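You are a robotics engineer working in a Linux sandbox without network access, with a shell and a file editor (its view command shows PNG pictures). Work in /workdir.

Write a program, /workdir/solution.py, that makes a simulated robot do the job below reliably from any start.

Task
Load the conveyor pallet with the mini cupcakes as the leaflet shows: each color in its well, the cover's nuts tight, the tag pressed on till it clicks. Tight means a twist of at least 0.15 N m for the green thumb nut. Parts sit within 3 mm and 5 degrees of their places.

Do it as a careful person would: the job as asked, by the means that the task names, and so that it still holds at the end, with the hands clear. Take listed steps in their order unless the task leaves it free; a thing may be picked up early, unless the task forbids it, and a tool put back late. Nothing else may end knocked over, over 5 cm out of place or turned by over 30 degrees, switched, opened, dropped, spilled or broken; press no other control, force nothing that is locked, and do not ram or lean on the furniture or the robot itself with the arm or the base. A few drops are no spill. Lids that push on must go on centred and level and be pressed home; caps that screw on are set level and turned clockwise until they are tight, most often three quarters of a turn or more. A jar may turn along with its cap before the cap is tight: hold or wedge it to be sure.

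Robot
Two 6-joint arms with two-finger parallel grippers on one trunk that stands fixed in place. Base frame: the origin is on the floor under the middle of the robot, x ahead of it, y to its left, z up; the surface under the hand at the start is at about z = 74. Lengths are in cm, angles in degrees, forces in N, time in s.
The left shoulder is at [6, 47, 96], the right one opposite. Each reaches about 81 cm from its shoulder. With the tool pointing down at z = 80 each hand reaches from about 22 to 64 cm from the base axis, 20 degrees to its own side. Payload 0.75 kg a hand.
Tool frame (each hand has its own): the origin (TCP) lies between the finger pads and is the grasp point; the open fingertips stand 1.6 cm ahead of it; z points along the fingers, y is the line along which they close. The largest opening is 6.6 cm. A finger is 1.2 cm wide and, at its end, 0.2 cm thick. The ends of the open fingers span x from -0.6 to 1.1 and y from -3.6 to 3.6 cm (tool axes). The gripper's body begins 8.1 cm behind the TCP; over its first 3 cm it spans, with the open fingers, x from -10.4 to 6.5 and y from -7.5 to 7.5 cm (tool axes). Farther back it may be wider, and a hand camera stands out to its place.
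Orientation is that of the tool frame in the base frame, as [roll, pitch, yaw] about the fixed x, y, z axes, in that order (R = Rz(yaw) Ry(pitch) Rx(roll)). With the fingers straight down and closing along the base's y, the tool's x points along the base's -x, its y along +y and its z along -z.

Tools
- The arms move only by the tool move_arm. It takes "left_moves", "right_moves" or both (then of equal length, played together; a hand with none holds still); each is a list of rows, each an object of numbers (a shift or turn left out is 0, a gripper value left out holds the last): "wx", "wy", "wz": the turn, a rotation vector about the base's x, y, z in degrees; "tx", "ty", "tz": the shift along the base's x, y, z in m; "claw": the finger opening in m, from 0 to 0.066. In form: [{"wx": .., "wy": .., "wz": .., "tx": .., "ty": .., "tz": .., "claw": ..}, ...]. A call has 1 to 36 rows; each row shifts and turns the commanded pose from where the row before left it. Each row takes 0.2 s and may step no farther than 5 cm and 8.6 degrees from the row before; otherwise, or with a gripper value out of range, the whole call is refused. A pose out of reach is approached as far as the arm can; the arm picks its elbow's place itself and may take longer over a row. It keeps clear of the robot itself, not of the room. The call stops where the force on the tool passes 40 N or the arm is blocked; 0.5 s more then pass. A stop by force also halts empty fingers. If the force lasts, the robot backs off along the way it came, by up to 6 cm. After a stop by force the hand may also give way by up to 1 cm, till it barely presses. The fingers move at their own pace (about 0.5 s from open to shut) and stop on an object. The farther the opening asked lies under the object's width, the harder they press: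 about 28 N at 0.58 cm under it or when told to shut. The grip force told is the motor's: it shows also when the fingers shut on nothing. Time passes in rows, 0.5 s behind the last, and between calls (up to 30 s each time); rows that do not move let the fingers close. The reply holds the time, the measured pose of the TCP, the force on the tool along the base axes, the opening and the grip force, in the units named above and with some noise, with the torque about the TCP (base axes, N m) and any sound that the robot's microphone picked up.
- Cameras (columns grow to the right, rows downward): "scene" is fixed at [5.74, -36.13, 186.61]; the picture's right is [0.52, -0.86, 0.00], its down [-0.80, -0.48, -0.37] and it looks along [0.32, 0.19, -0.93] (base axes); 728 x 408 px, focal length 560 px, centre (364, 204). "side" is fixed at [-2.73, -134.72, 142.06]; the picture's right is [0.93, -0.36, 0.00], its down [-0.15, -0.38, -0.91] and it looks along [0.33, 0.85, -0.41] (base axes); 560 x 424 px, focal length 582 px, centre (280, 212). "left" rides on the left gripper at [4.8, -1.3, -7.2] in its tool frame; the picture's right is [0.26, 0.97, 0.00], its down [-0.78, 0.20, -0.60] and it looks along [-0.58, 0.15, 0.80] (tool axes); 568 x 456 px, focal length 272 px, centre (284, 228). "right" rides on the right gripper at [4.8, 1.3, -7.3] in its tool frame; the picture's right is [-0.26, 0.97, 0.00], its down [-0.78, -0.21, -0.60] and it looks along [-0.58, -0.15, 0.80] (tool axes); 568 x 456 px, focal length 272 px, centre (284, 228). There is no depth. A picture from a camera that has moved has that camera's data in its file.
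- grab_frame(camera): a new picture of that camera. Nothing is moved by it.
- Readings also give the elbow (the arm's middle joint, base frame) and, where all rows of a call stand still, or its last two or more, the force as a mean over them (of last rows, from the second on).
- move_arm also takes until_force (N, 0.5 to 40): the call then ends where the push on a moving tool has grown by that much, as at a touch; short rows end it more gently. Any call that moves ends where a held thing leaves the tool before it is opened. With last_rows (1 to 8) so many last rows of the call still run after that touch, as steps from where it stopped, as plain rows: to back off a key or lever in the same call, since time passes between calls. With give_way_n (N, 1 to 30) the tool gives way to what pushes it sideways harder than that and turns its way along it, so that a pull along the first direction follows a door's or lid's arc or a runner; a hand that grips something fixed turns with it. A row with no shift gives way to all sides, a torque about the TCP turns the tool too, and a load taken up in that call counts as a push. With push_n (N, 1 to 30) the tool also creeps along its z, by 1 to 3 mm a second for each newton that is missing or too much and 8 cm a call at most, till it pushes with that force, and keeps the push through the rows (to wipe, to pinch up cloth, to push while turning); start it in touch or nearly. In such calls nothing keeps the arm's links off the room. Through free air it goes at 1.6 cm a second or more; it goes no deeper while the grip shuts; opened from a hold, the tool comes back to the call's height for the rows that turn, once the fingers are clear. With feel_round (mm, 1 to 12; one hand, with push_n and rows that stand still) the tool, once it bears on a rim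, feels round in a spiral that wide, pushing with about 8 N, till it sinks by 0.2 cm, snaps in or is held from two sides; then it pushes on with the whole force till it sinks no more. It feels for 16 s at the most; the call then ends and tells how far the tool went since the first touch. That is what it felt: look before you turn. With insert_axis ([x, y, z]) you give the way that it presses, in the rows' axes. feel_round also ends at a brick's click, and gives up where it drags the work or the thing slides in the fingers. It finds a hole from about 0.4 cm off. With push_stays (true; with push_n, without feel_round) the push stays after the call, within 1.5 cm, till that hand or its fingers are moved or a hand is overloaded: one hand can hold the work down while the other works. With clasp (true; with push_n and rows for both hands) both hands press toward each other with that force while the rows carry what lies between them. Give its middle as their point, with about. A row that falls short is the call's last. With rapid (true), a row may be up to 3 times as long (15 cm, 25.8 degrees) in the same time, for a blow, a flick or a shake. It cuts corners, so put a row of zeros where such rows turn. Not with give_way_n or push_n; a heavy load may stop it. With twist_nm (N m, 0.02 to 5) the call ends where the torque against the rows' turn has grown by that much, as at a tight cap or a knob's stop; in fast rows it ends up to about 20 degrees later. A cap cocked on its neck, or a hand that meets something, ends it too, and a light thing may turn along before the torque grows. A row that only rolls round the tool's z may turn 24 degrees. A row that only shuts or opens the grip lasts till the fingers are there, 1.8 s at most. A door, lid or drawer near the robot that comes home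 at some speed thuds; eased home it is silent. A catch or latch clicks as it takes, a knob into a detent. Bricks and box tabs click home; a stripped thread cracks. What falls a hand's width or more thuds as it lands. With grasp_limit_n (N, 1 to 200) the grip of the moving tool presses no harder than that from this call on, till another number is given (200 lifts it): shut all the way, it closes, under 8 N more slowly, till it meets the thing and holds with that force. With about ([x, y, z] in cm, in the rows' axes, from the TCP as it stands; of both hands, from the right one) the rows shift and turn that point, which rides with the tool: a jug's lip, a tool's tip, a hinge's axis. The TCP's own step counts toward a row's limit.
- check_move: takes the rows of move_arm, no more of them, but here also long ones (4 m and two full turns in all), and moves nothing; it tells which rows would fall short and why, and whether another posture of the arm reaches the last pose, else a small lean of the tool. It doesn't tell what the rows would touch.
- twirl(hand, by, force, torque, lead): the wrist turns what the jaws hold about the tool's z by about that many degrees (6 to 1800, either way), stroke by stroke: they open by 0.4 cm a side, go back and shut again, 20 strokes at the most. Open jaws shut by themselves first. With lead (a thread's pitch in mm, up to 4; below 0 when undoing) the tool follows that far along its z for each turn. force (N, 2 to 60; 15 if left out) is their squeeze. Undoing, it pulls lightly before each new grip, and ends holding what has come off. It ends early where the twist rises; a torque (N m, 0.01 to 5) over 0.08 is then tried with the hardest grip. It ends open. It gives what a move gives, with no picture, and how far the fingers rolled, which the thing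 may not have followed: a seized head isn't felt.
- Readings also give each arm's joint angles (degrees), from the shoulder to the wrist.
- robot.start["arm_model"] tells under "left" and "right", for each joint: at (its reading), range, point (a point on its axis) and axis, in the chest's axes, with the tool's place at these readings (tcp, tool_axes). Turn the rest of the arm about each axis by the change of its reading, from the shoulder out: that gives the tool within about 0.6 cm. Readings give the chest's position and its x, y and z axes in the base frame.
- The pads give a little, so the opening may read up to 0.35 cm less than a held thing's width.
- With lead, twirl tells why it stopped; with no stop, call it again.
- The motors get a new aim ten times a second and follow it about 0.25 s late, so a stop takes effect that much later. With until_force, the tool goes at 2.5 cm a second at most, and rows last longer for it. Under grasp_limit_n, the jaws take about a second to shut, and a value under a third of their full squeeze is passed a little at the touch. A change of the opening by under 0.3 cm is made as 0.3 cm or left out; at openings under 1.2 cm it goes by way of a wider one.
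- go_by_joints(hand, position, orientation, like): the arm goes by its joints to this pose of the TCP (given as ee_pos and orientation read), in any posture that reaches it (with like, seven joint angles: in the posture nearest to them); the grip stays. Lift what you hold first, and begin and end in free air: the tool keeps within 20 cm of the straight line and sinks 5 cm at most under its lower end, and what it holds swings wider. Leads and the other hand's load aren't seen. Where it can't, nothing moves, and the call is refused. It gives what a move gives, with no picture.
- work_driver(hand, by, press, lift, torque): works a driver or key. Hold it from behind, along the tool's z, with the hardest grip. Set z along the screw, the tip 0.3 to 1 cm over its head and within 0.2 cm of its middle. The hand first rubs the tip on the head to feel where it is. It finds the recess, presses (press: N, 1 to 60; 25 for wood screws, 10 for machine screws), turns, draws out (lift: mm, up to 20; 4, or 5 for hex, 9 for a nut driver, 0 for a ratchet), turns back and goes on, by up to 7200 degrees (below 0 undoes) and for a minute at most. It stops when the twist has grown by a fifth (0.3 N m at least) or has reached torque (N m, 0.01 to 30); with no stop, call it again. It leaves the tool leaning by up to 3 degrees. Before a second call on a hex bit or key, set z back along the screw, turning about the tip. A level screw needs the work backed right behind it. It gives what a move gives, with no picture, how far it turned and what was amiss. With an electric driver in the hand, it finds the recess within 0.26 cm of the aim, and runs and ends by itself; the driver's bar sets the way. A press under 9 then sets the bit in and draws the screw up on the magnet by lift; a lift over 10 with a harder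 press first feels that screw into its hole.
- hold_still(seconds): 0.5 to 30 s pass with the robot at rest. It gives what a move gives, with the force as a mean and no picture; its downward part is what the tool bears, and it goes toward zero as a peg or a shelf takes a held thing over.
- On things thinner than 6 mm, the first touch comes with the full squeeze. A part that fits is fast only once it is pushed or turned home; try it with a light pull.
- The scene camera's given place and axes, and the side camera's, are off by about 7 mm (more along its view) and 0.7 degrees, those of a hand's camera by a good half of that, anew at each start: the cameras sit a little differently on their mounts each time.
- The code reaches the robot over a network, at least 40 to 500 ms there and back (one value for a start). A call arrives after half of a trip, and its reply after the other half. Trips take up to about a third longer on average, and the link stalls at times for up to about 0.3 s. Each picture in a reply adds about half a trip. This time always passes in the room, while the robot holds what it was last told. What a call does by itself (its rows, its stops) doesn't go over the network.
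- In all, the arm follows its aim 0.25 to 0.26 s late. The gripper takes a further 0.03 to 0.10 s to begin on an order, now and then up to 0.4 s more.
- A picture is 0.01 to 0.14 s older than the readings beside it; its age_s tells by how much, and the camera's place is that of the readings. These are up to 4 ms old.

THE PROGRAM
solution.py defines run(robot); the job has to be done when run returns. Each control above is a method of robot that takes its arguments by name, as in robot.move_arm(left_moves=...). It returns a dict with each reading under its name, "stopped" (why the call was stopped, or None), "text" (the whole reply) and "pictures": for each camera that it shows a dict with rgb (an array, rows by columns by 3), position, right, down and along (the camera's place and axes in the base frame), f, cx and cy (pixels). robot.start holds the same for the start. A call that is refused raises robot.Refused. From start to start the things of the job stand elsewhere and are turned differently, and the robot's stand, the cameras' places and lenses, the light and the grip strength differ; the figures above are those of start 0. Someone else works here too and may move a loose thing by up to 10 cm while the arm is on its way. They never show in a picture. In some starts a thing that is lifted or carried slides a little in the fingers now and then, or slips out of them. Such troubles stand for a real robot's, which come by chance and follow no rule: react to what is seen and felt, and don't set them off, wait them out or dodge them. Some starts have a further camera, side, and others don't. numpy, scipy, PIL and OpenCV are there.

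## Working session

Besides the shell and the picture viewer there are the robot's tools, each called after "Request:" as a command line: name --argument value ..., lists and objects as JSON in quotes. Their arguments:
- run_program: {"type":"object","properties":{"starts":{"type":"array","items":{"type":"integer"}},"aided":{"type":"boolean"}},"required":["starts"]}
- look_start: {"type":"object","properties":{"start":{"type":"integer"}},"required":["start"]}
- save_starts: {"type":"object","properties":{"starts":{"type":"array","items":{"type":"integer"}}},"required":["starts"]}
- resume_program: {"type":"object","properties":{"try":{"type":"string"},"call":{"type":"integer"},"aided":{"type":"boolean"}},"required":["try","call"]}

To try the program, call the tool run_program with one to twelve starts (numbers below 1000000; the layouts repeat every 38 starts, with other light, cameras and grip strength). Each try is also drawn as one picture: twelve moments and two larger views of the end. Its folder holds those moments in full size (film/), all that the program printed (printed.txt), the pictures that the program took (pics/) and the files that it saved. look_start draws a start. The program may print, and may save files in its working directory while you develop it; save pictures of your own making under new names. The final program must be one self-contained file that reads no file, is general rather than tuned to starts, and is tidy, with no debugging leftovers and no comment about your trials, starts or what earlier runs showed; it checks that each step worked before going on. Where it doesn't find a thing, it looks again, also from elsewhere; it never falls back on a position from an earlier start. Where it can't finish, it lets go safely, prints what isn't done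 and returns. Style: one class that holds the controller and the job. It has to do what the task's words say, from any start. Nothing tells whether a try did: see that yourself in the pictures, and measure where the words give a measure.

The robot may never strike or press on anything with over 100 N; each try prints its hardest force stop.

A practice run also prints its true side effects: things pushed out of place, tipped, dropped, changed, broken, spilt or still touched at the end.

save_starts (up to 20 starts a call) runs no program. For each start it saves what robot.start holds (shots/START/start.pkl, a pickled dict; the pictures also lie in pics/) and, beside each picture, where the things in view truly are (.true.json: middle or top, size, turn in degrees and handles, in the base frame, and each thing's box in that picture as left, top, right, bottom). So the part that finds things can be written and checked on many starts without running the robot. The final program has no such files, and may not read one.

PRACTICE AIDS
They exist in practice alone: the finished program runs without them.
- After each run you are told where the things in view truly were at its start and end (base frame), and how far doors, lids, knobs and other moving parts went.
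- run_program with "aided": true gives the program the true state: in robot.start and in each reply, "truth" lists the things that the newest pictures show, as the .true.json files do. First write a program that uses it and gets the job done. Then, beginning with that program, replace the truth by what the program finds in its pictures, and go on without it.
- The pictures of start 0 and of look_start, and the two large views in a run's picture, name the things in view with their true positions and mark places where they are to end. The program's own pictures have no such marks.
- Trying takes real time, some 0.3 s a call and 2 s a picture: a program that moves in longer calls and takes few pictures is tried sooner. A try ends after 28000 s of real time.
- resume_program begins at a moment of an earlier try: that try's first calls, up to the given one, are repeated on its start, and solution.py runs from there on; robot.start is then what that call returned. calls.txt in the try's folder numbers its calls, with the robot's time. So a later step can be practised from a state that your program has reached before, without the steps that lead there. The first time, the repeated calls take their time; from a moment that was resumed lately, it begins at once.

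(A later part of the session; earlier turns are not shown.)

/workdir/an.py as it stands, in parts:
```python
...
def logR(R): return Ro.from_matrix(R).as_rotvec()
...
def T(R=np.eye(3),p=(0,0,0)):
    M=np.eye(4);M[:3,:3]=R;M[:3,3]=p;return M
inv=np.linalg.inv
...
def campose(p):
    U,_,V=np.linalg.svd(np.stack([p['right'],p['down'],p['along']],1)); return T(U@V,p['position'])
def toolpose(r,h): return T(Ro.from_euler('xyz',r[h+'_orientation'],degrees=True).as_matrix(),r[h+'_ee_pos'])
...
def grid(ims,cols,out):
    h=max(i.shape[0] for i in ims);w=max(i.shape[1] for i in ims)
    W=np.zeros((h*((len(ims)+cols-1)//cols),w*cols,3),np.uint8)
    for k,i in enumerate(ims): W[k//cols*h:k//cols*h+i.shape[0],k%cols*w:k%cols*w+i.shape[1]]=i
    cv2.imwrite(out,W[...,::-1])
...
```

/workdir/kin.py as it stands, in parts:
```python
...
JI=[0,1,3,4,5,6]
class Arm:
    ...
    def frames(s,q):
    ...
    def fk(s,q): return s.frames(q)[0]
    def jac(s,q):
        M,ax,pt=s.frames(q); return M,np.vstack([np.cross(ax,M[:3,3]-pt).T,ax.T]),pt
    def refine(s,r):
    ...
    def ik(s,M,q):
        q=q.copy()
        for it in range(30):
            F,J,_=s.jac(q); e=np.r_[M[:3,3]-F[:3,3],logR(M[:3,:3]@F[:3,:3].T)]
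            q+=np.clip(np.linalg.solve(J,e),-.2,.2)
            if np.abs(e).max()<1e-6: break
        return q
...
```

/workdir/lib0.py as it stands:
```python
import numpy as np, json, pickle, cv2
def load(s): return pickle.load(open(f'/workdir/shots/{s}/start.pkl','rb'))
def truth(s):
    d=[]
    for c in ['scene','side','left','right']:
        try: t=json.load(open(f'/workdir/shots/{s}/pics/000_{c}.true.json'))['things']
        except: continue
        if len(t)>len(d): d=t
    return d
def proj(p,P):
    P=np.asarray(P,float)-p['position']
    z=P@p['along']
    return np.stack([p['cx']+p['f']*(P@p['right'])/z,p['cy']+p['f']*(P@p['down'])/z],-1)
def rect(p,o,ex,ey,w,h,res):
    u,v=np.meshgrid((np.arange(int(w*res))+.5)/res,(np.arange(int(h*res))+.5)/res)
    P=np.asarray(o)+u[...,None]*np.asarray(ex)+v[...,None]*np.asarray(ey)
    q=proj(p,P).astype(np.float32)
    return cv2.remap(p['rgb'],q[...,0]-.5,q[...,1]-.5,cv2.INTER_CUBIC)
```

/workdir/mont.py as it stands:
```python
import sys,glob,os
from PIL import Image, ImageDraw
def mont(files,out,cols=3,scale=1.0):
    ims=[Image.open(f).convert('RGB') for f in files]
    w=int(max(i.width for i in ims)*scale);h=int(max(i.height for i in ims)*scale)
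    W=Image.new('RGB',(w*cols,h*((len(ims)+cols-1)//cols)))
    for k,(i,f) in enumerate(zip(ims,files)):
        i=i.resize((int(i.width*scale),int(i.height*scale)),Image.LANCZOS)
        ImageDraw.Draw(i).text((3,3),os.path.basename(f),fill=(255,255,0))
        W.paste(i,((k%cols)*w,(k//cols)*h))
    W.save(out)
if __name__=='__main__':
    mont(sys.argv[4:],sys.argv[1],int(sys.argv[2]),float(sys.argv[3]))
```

View /workdir/v/leaf2.png

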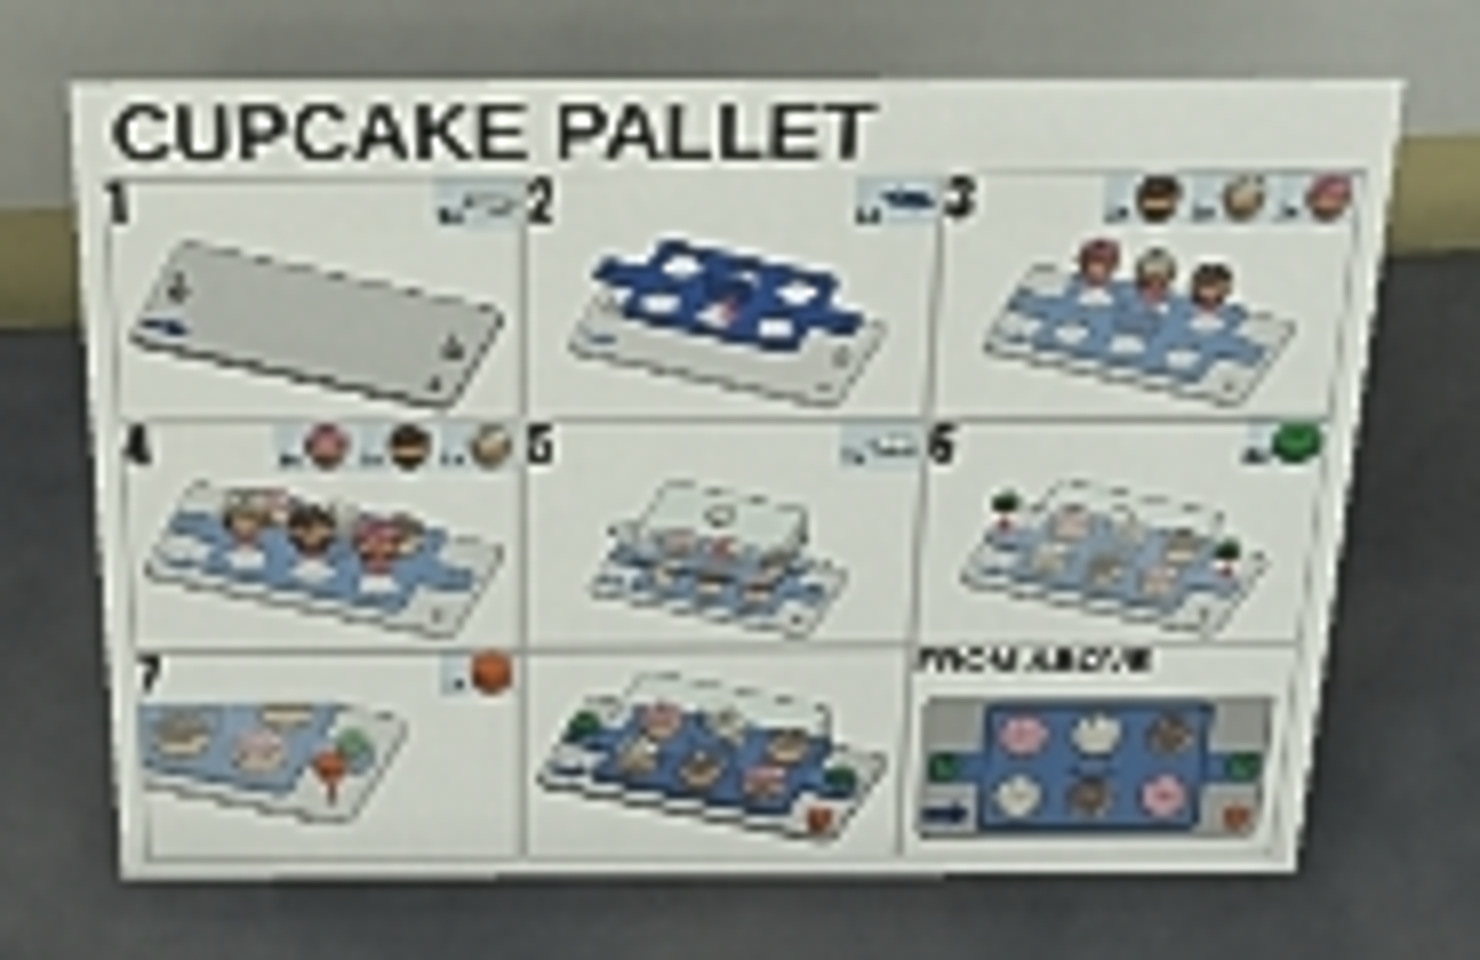

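View /workdir/v/maps.png

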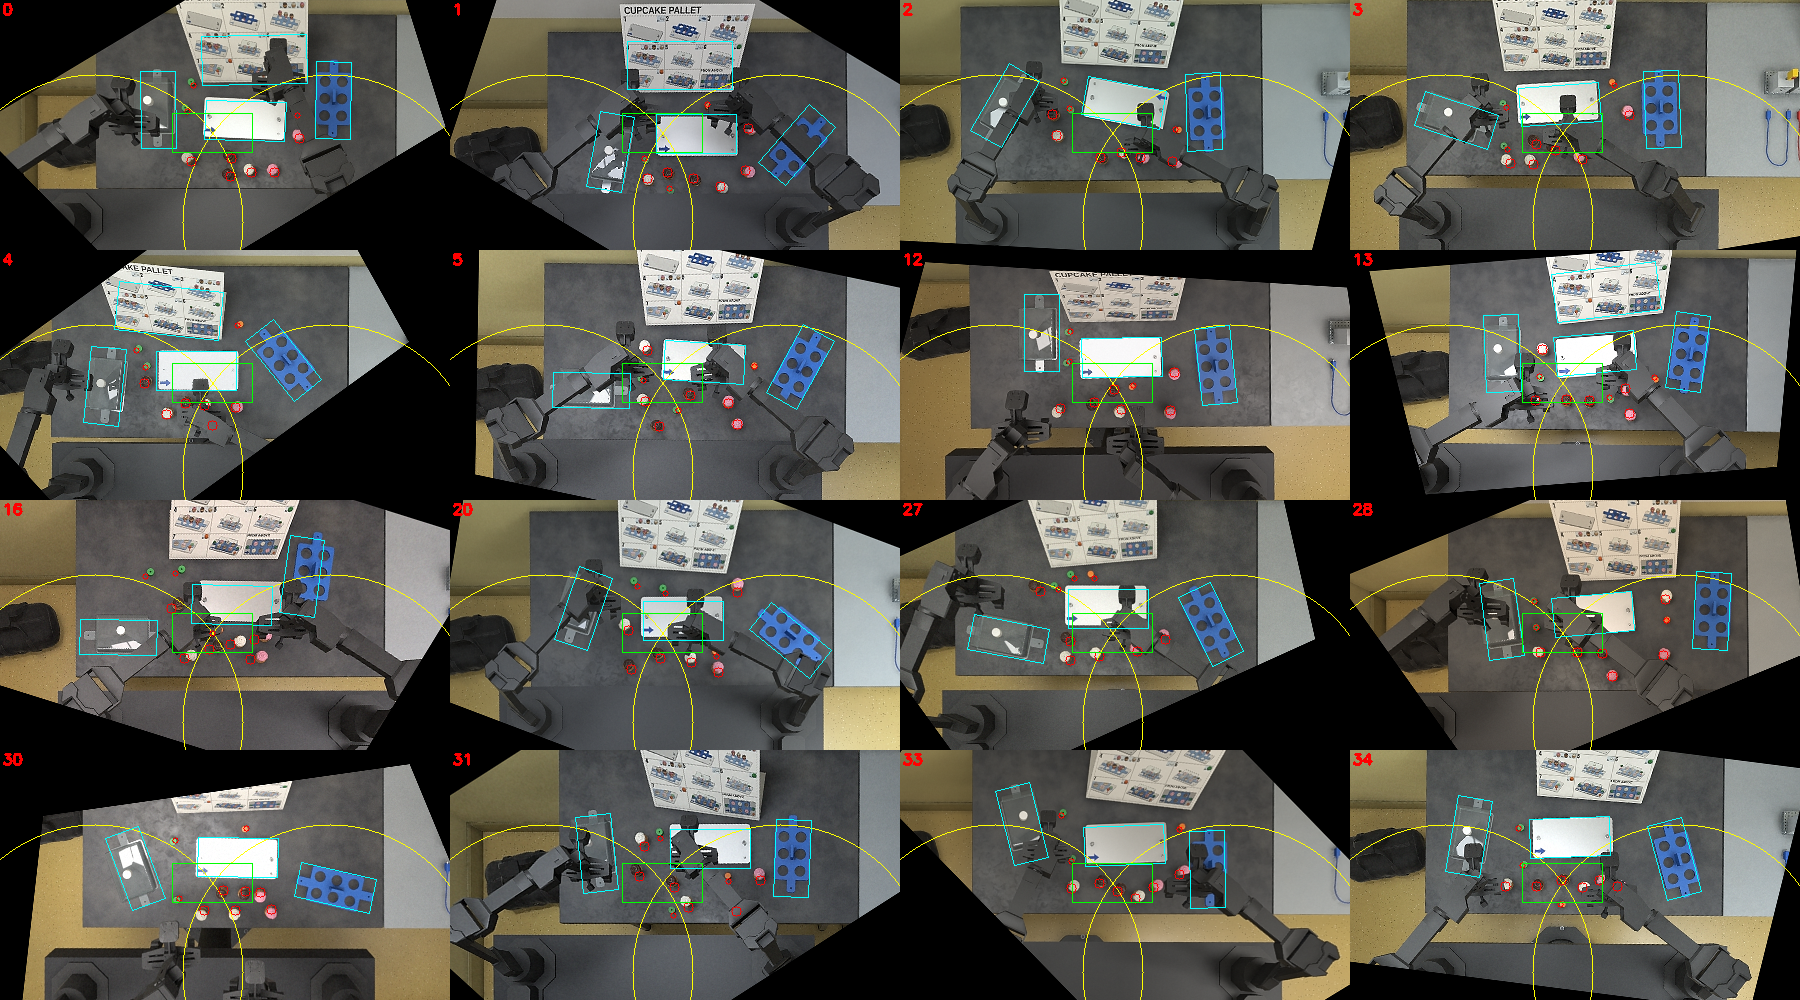

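```bash
cd /workdir && python3 -c "
from lib0 import *
st=load(0)
import pprint
print(st['arm_model']['right']['range']); print(st['arm_model']['left']['range'])
print([k for k in st.keys()])
print(st['text'][:1500] if 'text' in st else '')
for s in range(38):
    t=truth(s); f=lambda n:[x for x in t if n in x['name'] and 'leaflet' not in x['name']]
    c=lambda x:'(%.0f,%.0f)'%tuple(x['centre'][:2])
    print(s,'P',*[c(x)+'%d'%x['yaw'] for x in f('pallet')],'N',*[c(x)+'%d'%x['yaw'] for x in f('nest')],'C',*[c(x)+'%d'%x['yaw'] for x in f('cover')],*[x['name'][0]+c(x) for x in f('mini')],*['n'+c(x) for x in f('nut')],*['t'+c(x) for x in f('tag')])
"; ls runs/004_start0/pics | head -50
```

```text
[[-175.0, 175.0], [-104.0, 70.0], [0.0, 0.0], [2.0, 178.0], [-175.0, 175.0], [-105.0, 126.0], [-175.0, 175.0]]
[[-175.0, 175.0], [-104.0, 70.0], [0.0, 0.0], [2.0, 178.0], [-175.0, 175.0], [-105.0, 126.0], [-175.0, 175.0]]
['stopped', 'text', 'clock', 'left_ee_pos', 'left_orientation', 'left_ft_force', 'left_moment', 'left_grip_width', 'left_grasp_force', 'left_joint angles', 'left_elbow', 'right_ee_pos', 'right_orientation', 'right_ft_force', 'right_moment', 'right_grip_width', 'right_grasp_force', 'right_joint angles', 'right_elbow', 'chest position', 'chest axes', 'pictures', 'arm_model']
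clock: 0.0
left_ee_pos: [33.17, 12.25, 100.83]
left_orientation: [179.0, -0.8, 179.8]
left_ft_force: [-0.1, 0.2, -0.2]
left_moment: [-0.01, 0.01, 0.01]
left_grip_width: 6.59
left_grasp_force: 0.0
left_joint angles: [52.0, 17.4, 0.0, 76.6, 0.0, 87.4, 51.7]
left_elbow: [15.0, 35.51, 122.9]
right_ee_pos: [44.51, -28.99, 97.9]
right_orientation: [-179.4, -1.1, -179.7]
right_ft_force: [-0.3, 0.6, -0.3]
right_moment: [-0.02, -0.09, -0.03]
right_grip_width: 6.59
right_grasp_force: 0.1
right_joint angles: [25.1, 14.9, 0.0, 85.8, 0.0, 80.5, 24.8]
right_elbow: [18.19, -41.29, 123.49]
chest position: [0.02, 0.01, 96.02]
chest axes: [[1.0, -0.0002, 0.0], [0.0002, 1.0, 0.0], [0.0, 0.0, 1.0]]
0 P (47,-13)-92 N (55,-48)-1 C (51,22)-180 p(26,-25) w(30,8) b(32,-8) w(26,-16) b(24,-7) p(40,-35) n(51,10) n(61,8) t(49,-34)
1 P (42,-14)-90 N (37,-54)139 C (34,21)170 p(44,-34) w(24,6) b(24,-12) w(20,-23) b(26,-2) p(27,-33) n(32,7) n(20,-3) t(53,-18)
2 P (54,-5)79 N (50,-37)-178 C (53,43)150 p(32,-11) w(41,22) b(32,5) w(34,-4) b(49,24) p(30,-24) n(63,20) n(52,17) t(43,-25)
3 P (53,1)-86 N (51,-40)2 C (47,42)-108 p(31,-8) w(29,12) b(35,3) w(30,21) b(37,10) p(49,-27) n(35,22) n(52,23) t(61,-21)
4 P (46,6)-90 N (51,-28)39 C (40,43)-6 p(32,-9) w(29,18) b(34,11) w(33,3) b(42,27) p(25,-0) n(55,30) n(48,27) t(65,-10)
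5 P (50,-17)-93 N (48,-55)151 C (39,28)89 p(34,-26) w(55,6) b(37,-11) w(34,7) b(24,1) p(25,-30) n(31,-6) n(43,8) t(48,-37)
6 P (54,-3)-99 N (46,-40)-93 C (55,38)-27 p(30,-16) w(33,19) b(40,2) w(39,-11) b(31,10) p(32,-32) n(58,20) n(50,19) t(60,-26)
7 P (42,-8)-91 N (41,-51)-68 C (43,33)14 p(24,-6) w(27,5) b(27,-22) w(25,-14) b(36,14) p(42,-29) n(43,17) n(54,9) t(55,-9)
8 P (51,-4)-94 N (49,-40)11 C (45,40)153 p(54,-26) w(29,16) b(38,-4) w(32,-14) b(37,4) p(37,-24) n(45,23) n(31,4) t(62,-24)
9 P (50,-8)-94 N (48,-44)13 C (39,34)157 p(27,-27) w(31,13) b(33,-5) w(36,-12) b(28,3) p(27,-20) n(28,-14) n(47,14) t(42,-30)
10 P (46,-8)-90 N (46,-45)177 C (43,31)96 p(32,-18) w(24,7) b(58,-31) w(31,-8) b(31,6) p(24,-22) n(23,-11) n(41,11) t(39,-30)
11 P (50,4)-88 N (39,-39)40 C (54,42)-22 p(42,-18) w(29,21) b(37,3) w(36,-6) b(25,3) p(28,-14) n(36,16) n(47,26) t(48,-20)
12 P (52,-4)-89 N (49,-41)-174 C (62,28)0 p(31,-23) w(32,21) b(39,-1) w(31,-3) b(34,7) p(46,-25) n(63,17) n(50,17) t(41,-8)
13 P (54,-13)-85 N (54,-50)-8 C (54,24)2 p(40,-25) w(35,11) b(35,-11) w(55,8) b(35,-2) p(30,-27) n(36,-19) n(44,9) t(44,-37)
14 P (54,-12)-91 N (47,-45)172 C (43,31)48 p(41,-21) w(29,4) b(33,-12) w(41,-8) b(30,-5) p(39,-31) n(51,10) n(60,9) t(47,-32)
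15 P (50,-8)-92 N (47,-43)-2 C (42,32)106 p(30,-20) w(34,11) b(30,-5) w(36,-12) b(33,2) p(42,-31) n(51,12) n(63,-5) t(62,-16)
16 P (53,-8)-91 N (64,-36)-8 C (40,38)-91 p(39,-17) w(32,11) b(35,1) w(37,-7) b(52,16) p(31,-15) n(65,15) n(64,27) t(42,0)
17 P (48,-14)-89 N (37,-50)-1 C (40,21)-1 p(29,-25) w(32,6) b(31,-10) w(28,-18) b(31,-3) p(43,-37) n(40,8) n(56,10) t(30,-32)
18 P (52,-13)-93 N (47,-50)-16 C (57,24)-7 p(46,-34) w(35,13) b(33,-15) w(31,-22) b(30,-2) p(33,-31) n(42,7) n(36,-1) t(57,-32)
19 P (48,-3)-83 N (48,-43)161 C (40,33)-2 p(30,-16) w(43,19) b(34,-26) w(27,-8) b(32,5) p(41,-27) n(25,1) n(52,18) t(51,-26)
20 P (46,-8)-90 N (39,-51)51 C (52,32)-19 p(58,-30) w(43,14) b(32,1) w(30,-12) b(27,12) p(26,-22) n(58,-1) n(60,10) t(33,-22)
21 P (50,1)-95 N (44,-41)-86 C (44,42)4 p(24,3) w(33,27) b(33,5) w(25,-4) b(33,18) p(57,-23) n(45,24) n(48,29) t(37,-13)
22 P (53,-4)-96 N (45,-41)-23 C (57,32)12 p(30,-14) w(34,16) b(33,1) w(38,-9) b(37,8) p(39,-17) n(42,17) n(55,16) t(33,-20)
23 P (52,-8)-90 N (41,-50)-116 C (47,26)-4 p(45,-29) w(36,12) b(34,-11) w(38,-26) b(33,4) p(30,-27) n(42,12) n(63,12) t(32,-21)
24 P (46,-4)-90 N (39,-43)-29 C (38,38)-54 p(41,-25) w(31,17) b(32,0) w(33,-14) b(24,-5) p(31,-24) n(53,16) n(41,16) t(48,-25)
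25 P (50,-1)-93 N (43,-46)-42 C (43,38)-43 p(37,-15) w(36,15) b(35,1) w(35,-7) b(27,12) p(30,-15) n(25,-1) n(51,19) t(44,-23)
26 P (46,-8)-90 N (47,-50)-30 C (51,25)1 p(45,-30) w(24,2) b(24,-21) w(31,-12) b(32,0) p(34,-27) n(48,14) n(58,2) t(60,-26)
27 P (52,2)-90 N (45,-40)26 C (39,42)-101 p(35,-10) w(31,17) b(38,17) w(32,5) b(58,29) p(39,-21) n(64,15) n(59,22) t(64,7)
28 P (49,-12)-85 N (51,-60)-3 C (47,24)8 p(25,-20) w(34,9) b(34,-16) w(55,-41) b(34,-6) p(33,-40) n(44,10) n(55,11) t(47,-41)
29 P (46,-10)-89 N (51,-50)175 C (46,20)10 p(40,-34) w(34,6) b(32,-10) w(33,-19) b(30,-2) p(32,-34) n(24,-6) n(61,1) t(23,-12)
30 P (52,-10)-91 N (40,-49)-103 C (48,31)-160 p(38,-19) w(31,3) b(39,-4) w(31,-9) b(38,-13) p(31,-23) n(36,13) n(59,15) t(64,-13)
31 P (55,-19)-90 N (52,-52)-2 C (54,26)6 p(30,-29) w(56,7) b(40,-5) w(32,-10) b(44,9) p(43,-39) n(29,-4) n(60,1) t(42,-26)
32 P (54,-7)-91 N (53,-46)7 C (46,27)-7 p(35,-21) w(39,10) b(41,-11) w(31,12) b(32,3) p(45,-30) n(34,-4) n(40,-3) t(62,-31)
33 P (57,-5)-88 N (47,-38)1 C (65,36)14 p(40,-16) w(40,16) b(39,-2) w(36,-9) b(42,5) p(45,-27) n(51,17) n(69,20) t(63,-27)
34 P (60,-3)-88 N (51,-45)-165 C (60,37)170 p(43,-15) w(41,23) b(43,0) w(40,-8) b(40,10) p(40,-22) n(64,18) n(49,16) t(33,1)
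35 P (56,-14)-90 N (55,-56)17 C (48,23)-1 p(37,-35) w(47,9) b(40,-10) w(35,-20) b(41,-2) p(54,-39) n(44,-23) n(34,-1) t(64,-34)
36 P (46,6)-90 N (46,-32)-22 C (44,40)-8 p(32,-6) w(35,26) b(28,9) w(27,2) b(32,18) p(35,-15) n(58,6) n(59,26) t(26,-16)
37 P (46,-14)-90 N (43,-52)-5 C (50,22)4 p(26,-29) w(30,6) b(30,-10) w(29,-18) b(31,-1) p(36,-34) n(48,8) n(43,8) t(60,-19)
000_left.json
000_left.png
000_right.json
000_right.png
000_scene.json
000_scene.png
000_side.json
000_side.png
004_right.json
004_right.png
006_right.json
006_right.png
008_right.json
008_right.png
011_right.json
011_right.png
013_right.json
013_right.png
016_right.json
016_right.png
018_right.json
018_right.png
022_right.json
022_right.png
025_right.json
025_right.png
029_left.json
029_left.png
031_left.json
031_left.png
033_left.json
033_left.png
036_left.json
036_left.png
039_left.json
039_left.png
042_left.json
042_left.png
044_scene.json
044_scene.png
045_side.json
045_side.png
```

```bash
cd /workdir && python3 -c "
from an import *
log,moves,st=pickle.load(open('runs/005_start0/log.pkl','rb'))
ims=[p['rgb'] for c,t,p,r in log if t=='f']
print(len(ims)); print({k:v for k,v in log[0][2].items() if k!='rgb'})
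grid([ims[i] for i in (0,2,3,5,7,10)],3,'v/a.png')
"; python3 mont.py v/b.png 3 1 runs/004_start0/pics/0{04,11,16,22,29,31,33,39,42}_*.png
```

```text
14
{'position': array([  5.74, -36.13, 186.61]), 'right': array([ 0.5154, -0.857 ,  0.    ]), 'down': array([-0.7957, -0.4785, -0.3714]), 'along': array([ 0.3183,  0.1914, -0.9285]), 'f': 560.5, 'cx': 364.0, 'cy': 204.0, 'age_s': 0.03}
```

View /workdir/v/a.png

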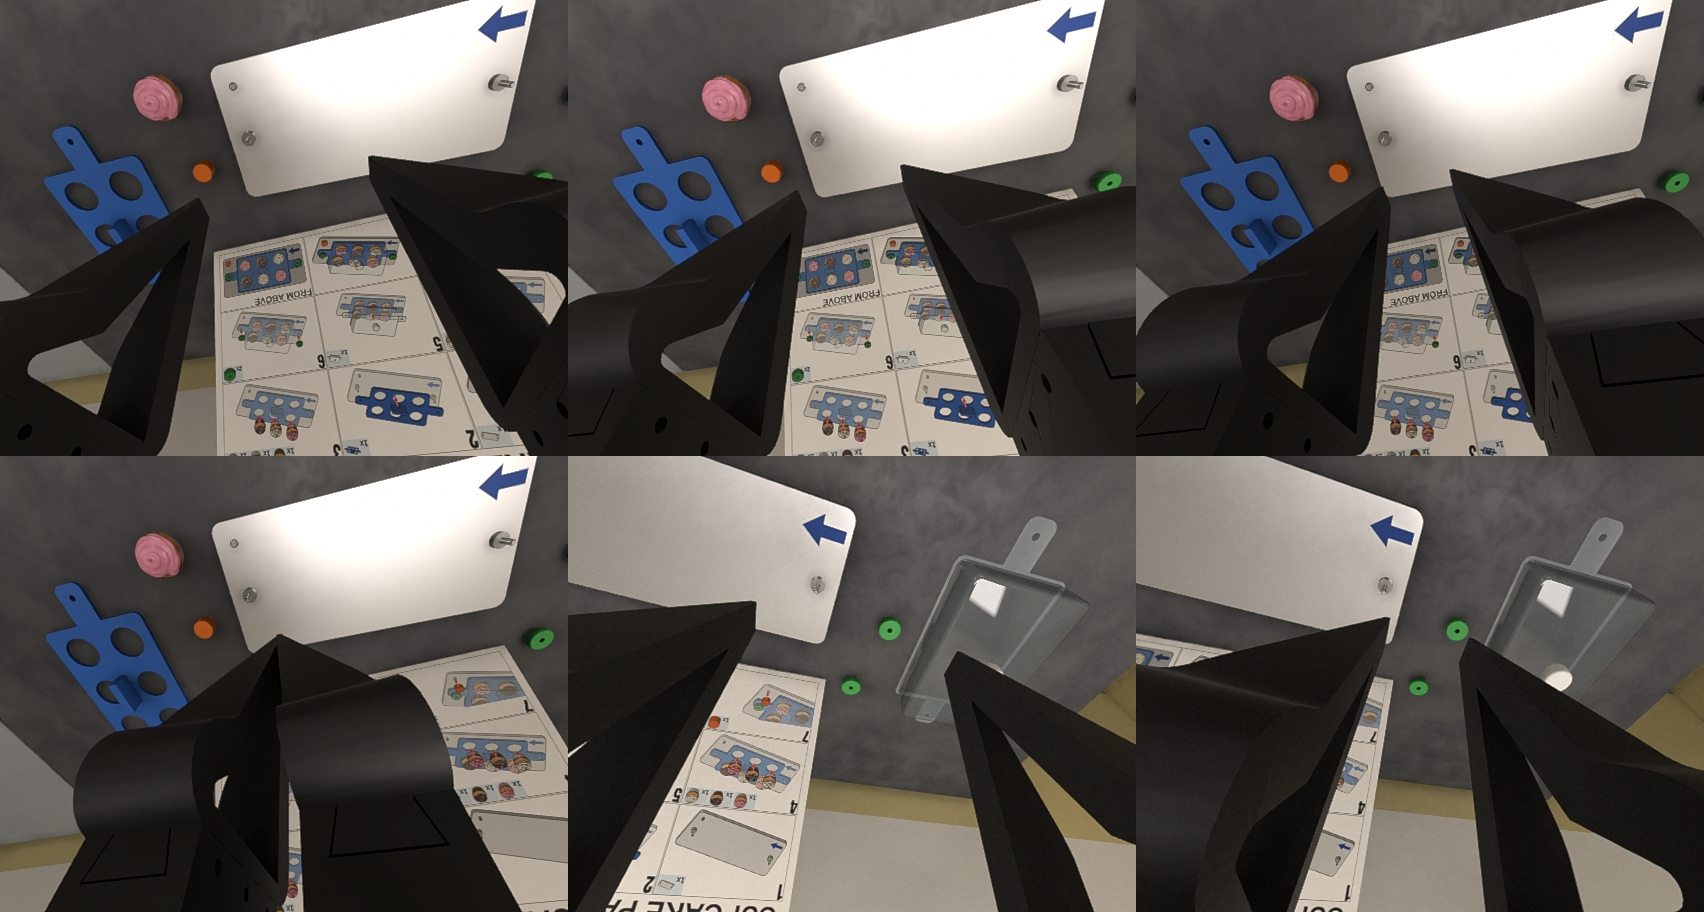

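View /workdir/v/b.png

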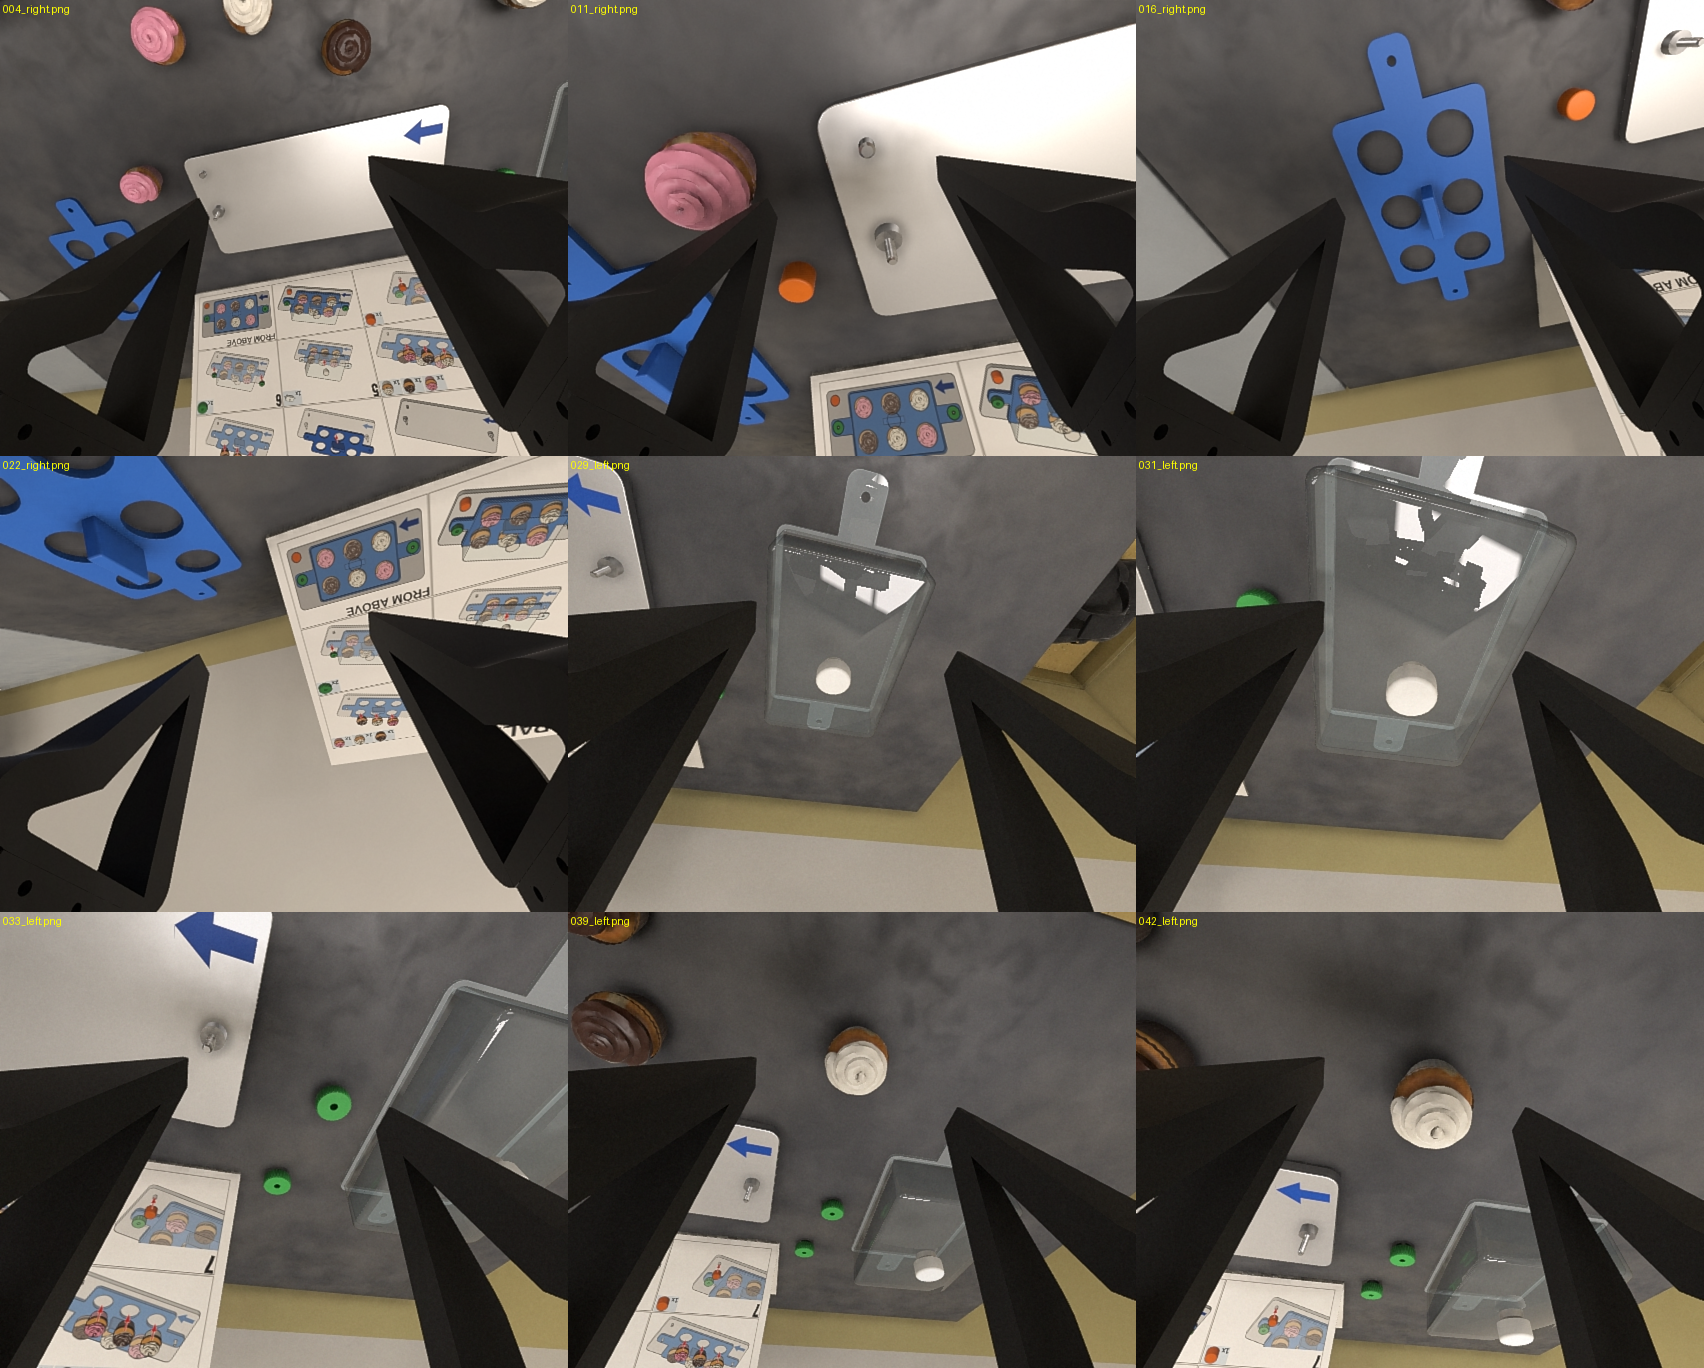

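```bash
cd /workdir && cat > b1.py <<'E'
from an import *
# finger silhouettes: per-pixel darkness across many pictures at each opening
ims=[]
for s in (0,4,11):
    log,moves,st=pickle.load(open(f'runs/005_start{s}/log.pkl','rb'))
    for h in ('left','right'):
        M=inv(toolpose(st,h))@campose(st['pictures'][h]); print(s,h,M[:3,3].round(2),np.degrees(logR(M[:3,:3])).round(2),st['pictures'][h]['f'])
from lib0 import *
for s in range(0,38,3):
    st=load(s)
    for h in ('left','right'):
        M=inv(toolpose(st,h))@campose(st['pictures'][h]); print(s,h,M[:3,3].round(2),np.degrees(logR(M[:3,:3])).round(2),st['pictures'][h]['f'],st['pictures'][h]['rgb'].shape,st['chest position'],end=' | ')
    print()
E
python3 b1.py
```

```text
0 left [ 4.92 -1.3  -7.16] [-31.2  -24.01  72.46] 272.2
0 right [ 4.92  1.27 -7.24] [-25.73 -33.38 100.8 ] 272.2
4 left [ 4.86 -1.2  -7.21] [-31.17 -23.91  72.39] 272.2
4 right [ 4.88  1.34 -7.21] [-25.66 -33.33 100.73] 272.2
11 left [ 4.91 -1.31 -7.18] [-31.18 -23.99  72.34] 272.2
11 right [ 4.86  1.29 -7.2 ] [-25.65 -33.32 100.72] 272.2
0 left [ 4.92 -1.3  -7.16] [-31.2  -24.01  72.46] 272.2 (456, 568, 3) [0.02, 0.01, 96.02] | 0 right [ 4.92  1.27 -7.24] [-25.73 -33.38 100.8 ] 272.2 (456, 568, 3) [0.02, 0.01, 96.02] | 
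3 left [ 4.86 -1.37 -7.16] [-31.17 -23.99  72.47] 272.2 (456, 568, 3) [-0.01, -0.01, 96.0] | 3 right [ 4.87  1.2  -7.22] [-25.75 -33.42 100.82] 272.2 (456, 568, 3) [-0.01, -0.01, 96.0] | 
6 left [ 4.88 -1.37 -7.17] [-31.23 -24.03  72.5 ] 272.2 (456, 568, 3) [-0.0, 0.0, 95.99] | 6 right [ 4.81  1.18 -7.2 ] [-25.75 -33.4  100.88] 272.2 (456, 568, 3) [-0.0, 0.0, 95.99] | 
9 left [ 4.81 -1.39 -7.19] [-31.12 -24.01  72.43] 272.2 (456, 568, 3) [0.01, -0.0, 96.0] | 9 right [ 4.77  1.21 -7.22] [-25.71 -33.39 100.8 ] 272.2 (456, 568, 3) [0.01, -0.0, 96.0] | 
12 left [ 4.86 -1.36 -7.19] [-31.24 -23.92  72.41] 272.2 (456, 568, 3) [0.0, -0.02, 96.0] | 12 right [ 4.83  1.19 -7.25] [-25.74 -33.29 100.84] 272.2 (456, 568, 3) [0.0, -0.02, 96.0] | 
15 left [ 4.82 -1.36 -7.14] [-31.   -23.95  72.45] 272.2 (456, 568, 3) [0.0, -0.01, 96.0] | 15 right [ 4.82  1.18 -7.21] [-25.47 -33.38 100.82] 272.2 (456, 568, 3) [0.0, -0.01, 96.0] | 
18 left [ 4.83 -1.37 -7.19] [-31.13 -23.99  72.45] 272.2 (456, 568, 3) [-0.01, 0.0, 96.01] | 18 right [ 4.8   1.2  -7.22] [-25.56 -33.39 100.85] 272.2 (456, 568, 3) [-0.01, 0.0, 96.01] | 
21 left [ 4.74 -1.31 -7.22] [-31.19 -23.97  72.48] 272.2 (456, 568, 3) [0.0, -0.02, 96.0] | 21 right [ 4.79  1.26 -7.19] [-25.75 -33.35 100.82] 272.2 (456, 568, 3) [0.0, -0.02, 96.0] | 
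24 left [ 4.9  -1.22 -7.22] [-31.13 -23.9   72.36] 272.2 (456, 568, 3) [0.01, 0.01, 96.03] | 24 right [ 4.66  1.24 -6.88] [-25.63 -33.28 100.77] 272.2 (456, 568, 3) [0.01, 0.01, 96.03] | 
27 left [ 4.76 -1.24 -7.17] [-31.09 -24.07  72.36] 272.2 (456, 568, 3) [0.01, -0.0, 95.99] | 27 right [ 4.77  1.32 -7.23] [-25.62 -33.45 100.77] 272.2 (456, 568, 3) [0.01, -0.0, 95.99] | 
30 left [ 4.74 -1.23 -7.18] [-31.14 -24.02  72.47] 272.2 (456, 568, 3) [-0.0, -0.03, 96.0] | 30 right [ 4.75  1.35 -7.21] [-25.66 -33.36 100.81] 272.2 (456, 568, 3) [-0.0, -0.03, 96.0] | 
33 left [ 4.92 -1.33 -7.18] [-31.15 -24.02  72.42] 272.2 (456, 568, 3) [-0.01, -0.0, 96.0] | 33 right [ 4.92  1.24 -7.18] [-25.81 -33.4  100.76] 272.2 (456, 568, 3) [-0.01, -0.0, 96.0] | 
36 left [ 4.89 -1.29 -7.19] [-31.18 -23.93  72.56] 272.2 (456, 568, 3) [-0.0, -0.01, 96.0] | 36 right [ 4.87  1.24 -7.22] [-25.57 -33.3  100.88] 272.2 (456, 568, 3) [-0.0, -0.01, 96.0] | 
```

```bash
cd /workdir && cat > b1.py <<'E'
from kin import *
from a3 import mount
np.set_printoptions(suppress=True,precision=3,linewidth=200)
for s in (0,4,11):
    log,moves,st=pickle.load(open(f'runs/005_start{s}/log.pkl','rb'))
    for h in ('left','right'):
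        a=Arm(st,h); E=[];C=[];El=[];O=[]
        for hh,c,r in moves:
            if hh!=h: continue
            q=np.radians(r[h+'_joint angles'])[JI]; M,ax,pt=a.frames(q); Mr=toolpose(r,h)
            E.append(Mr[:3,3]-M[:3,3]); El.append(r[h+'_elbow']-pt[2]); O.append(np.degrees(logR(Mr[:3,:3]@M[:3,:3].T)))
        for c,t,p,r in log:
            if c!=h or t!='f': continue
            q=np.radians(r[h+'_joint angles'])[JI]; M=a.fk(q); C.append((inv(M)@campose(p))[:3,3])
        print(s,h,'ee',np.mean(E,0),np.std(E,0),'elbow',np.mean(El,0),np.std(El,0),'rot',np.mean(O,0),np.std(O,0),'cam',C[-1])
E
python3 b1.py
```

```text
0 left ee [-0.022  0.027  0.046] [0.03  0.03  0.035] elbow [-0.031  0.028  0.013] [0.032 0.034 0.035] rot [-0.018 -0.037  0.046] [0.05  0.057 0.049] cam [ 4.923 -1.289 -7.247]
0 right ee [-0.029 -0.015  0.049] [0.022 0.028 0.031] elbow [-0.033 -0.011  0.029] [0.034 0.04  0.036] rot [ 0.009 -0.034 -0.052] [0.04  0.054 0.048] cam [ 4.958  1.203 -7.273]
4 left ee [-0.03   0.02   0.044] [0.02  0.028 0.036] elbow [-0.039  0.021  0.015] [0.031 0.036 0.033] rot [-0.01  -0.035  0.053] [0.065 0.055 0.057] cam [ 4.929 -1.214 -7.229]
4 right ee [-0.02  -0.022  0.051] [0.03  0.029 0.034] elbow [-0.031 -0.019  0.039] [0.034 0.037 0.031] rot [-0.014 -0.037 -0.044] [0.056 0.051 0.051] cam [ 4.854  1.344 -7.236]
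11 left ee [-0.03   0.015  0.042] [0.023 0.033 0.031] elbow [-0.043  0.015  0.013] [0.031 0.036 0.033] rot [-0.019 -0.033  0.038] [0.044 0.055 0.057] cam [ 4.893 -1.222 -7.255]
11 right ee [-0.023 -0.011  0.043] [0.027 0.028 0.034] elbow [-0.029 -0.008  0.011] [0.033 0.036 0.032] rot [ 0.001 -0.037 -0.045] [0.053 0.053 0.054] cam [ 4.88   1.241 -7.334]
```

```bash
mkdir -p /workdir/src && cd /workdir && cat > b1.py <<'E'
from kin import *
np.set_printoptions(suppress=True,precision=2,linewidth=200)
for s in (0,4,11):
    log,moves,st=pickle.load(open(f'runs/005_start{s}/log.pkl','rb'))
    for h in ('left','right'):
        a=Arm(st,h); L=[];Tq=[]
        for hh,(p,R),r in moves:
            if hh!=h or h+'_mean force' not in r: continue
            q=a.refine(r); M,J,_=a.jac(q); qc=a.ik(T(R,p),q)
            if np.abs(qc-q).max()>.05: continue
            L.append(qc-q); Tq.append(J.T@np.r_[np.array(r[h+'_mean force'])/100,r[h+'_moment']])
        L=np.array(L);Tq=np.array(Tq)
        fit=[np.polyfit(L[:,j],Tq[:,j],1) for j in range(6)]
        print(s,h,len(L),'k',np.array([f[0] for f in fit]),'c deg',np.degrees([-f[1]/f[0] for f in fit]),'corr',np.array([np.corrcoef(L[:,j],Tq[:,j])[0,1] for j in range(6)]))
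        print('     lag lo',np.degrees(np.percentile(L,10,axis=0)),'hi',np.degrees(np.percentile(L,90,axis=0)))
E
python3 b1.py
```

```text
0 left 2 k [  -6.55  -32.24 -101.94    9.78  104.05   22.31] c deg [ 0.76 -0.39  0.13 -1.67 -0.34 -0.48] corr [-1. -1. -1.  1.  1.  1.]
     lag lo [ 0.29  0.    0.11 -2.17 -0.8  -0.54] hi [ 2.45  0.04  1.03 -0.72 -0.09 -0.24]
0 right 20 k [ -15.9     7.53 -101.97   -4.27   67.37  -13.29] c deg [-0.19 -5.11  0.09 -0.14 -0.5   0.03] corr [-0.4   0.13 -0.66 -0.46  0.34 -0.49]
     lag lo [-0.3  -1.1  -1.53 -0.91 -0.64 -0.13] hi [0.31 0.63 0.31 0.6  0.63 0.24]
4 left 9 k [  57.79   80.87 -138.65  -13.91   31.6    34.35] c deg [ 0.21 -0.29  0.45  0.41 -2.36  0.3 ] corr [ 0.68  0.47 -0.77 -0.58  0.11  0.74]
     lag lo [-0.01 -0.23 -0.51  0.31 -0.5   0.2 ] hi [ 0.12  0.15  0.27  0.65 -0.    0.28]
4 right 7 k [  -9.11 -126.26  -47.82  -22.31   22.47   -9.46] c deg [ 0.19 -0.06 -0.29 -0.57  0.75  0.77] corr [-0.73 -0.12 -0.72 -0.93  0.23 -0.93]
     lag lo [ 0.84  0.    0.   -0.67 -0.75  0.86] hi [ 1.45  0.03  0.78 -0.41  0.    1.36]
11 left 9 k [  48.95   13.7    13.    -24.52 -316.61   64.91] c deg [ 0.24 -3.4  -3.23  0.22 -0.19  0.14] corr [ 0.37  0.14  0.04 -0.94 -0.56  0.73]
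     lag lo [-0.02 -1.41  0.6   0.13 -0.5   0.06] hi [ 0.11 -0.51  1.23  0.46 -0.11  0.12]
11 right 7 k [-16.49 -50.45 -75.44   2.64  51.23  -3.99] c deg [ 0.65 -0.14  0.08 -0.07 -0.37  0.16] corr [-0.84 -0.15 -0.93  0.27  0.52 -0.41]
     lag lo [ 0.91  0.    0.   -0.97 -0.56  0.45] hi [ 1.41  0.09  0.56 -0.06  0.    1.26]
```

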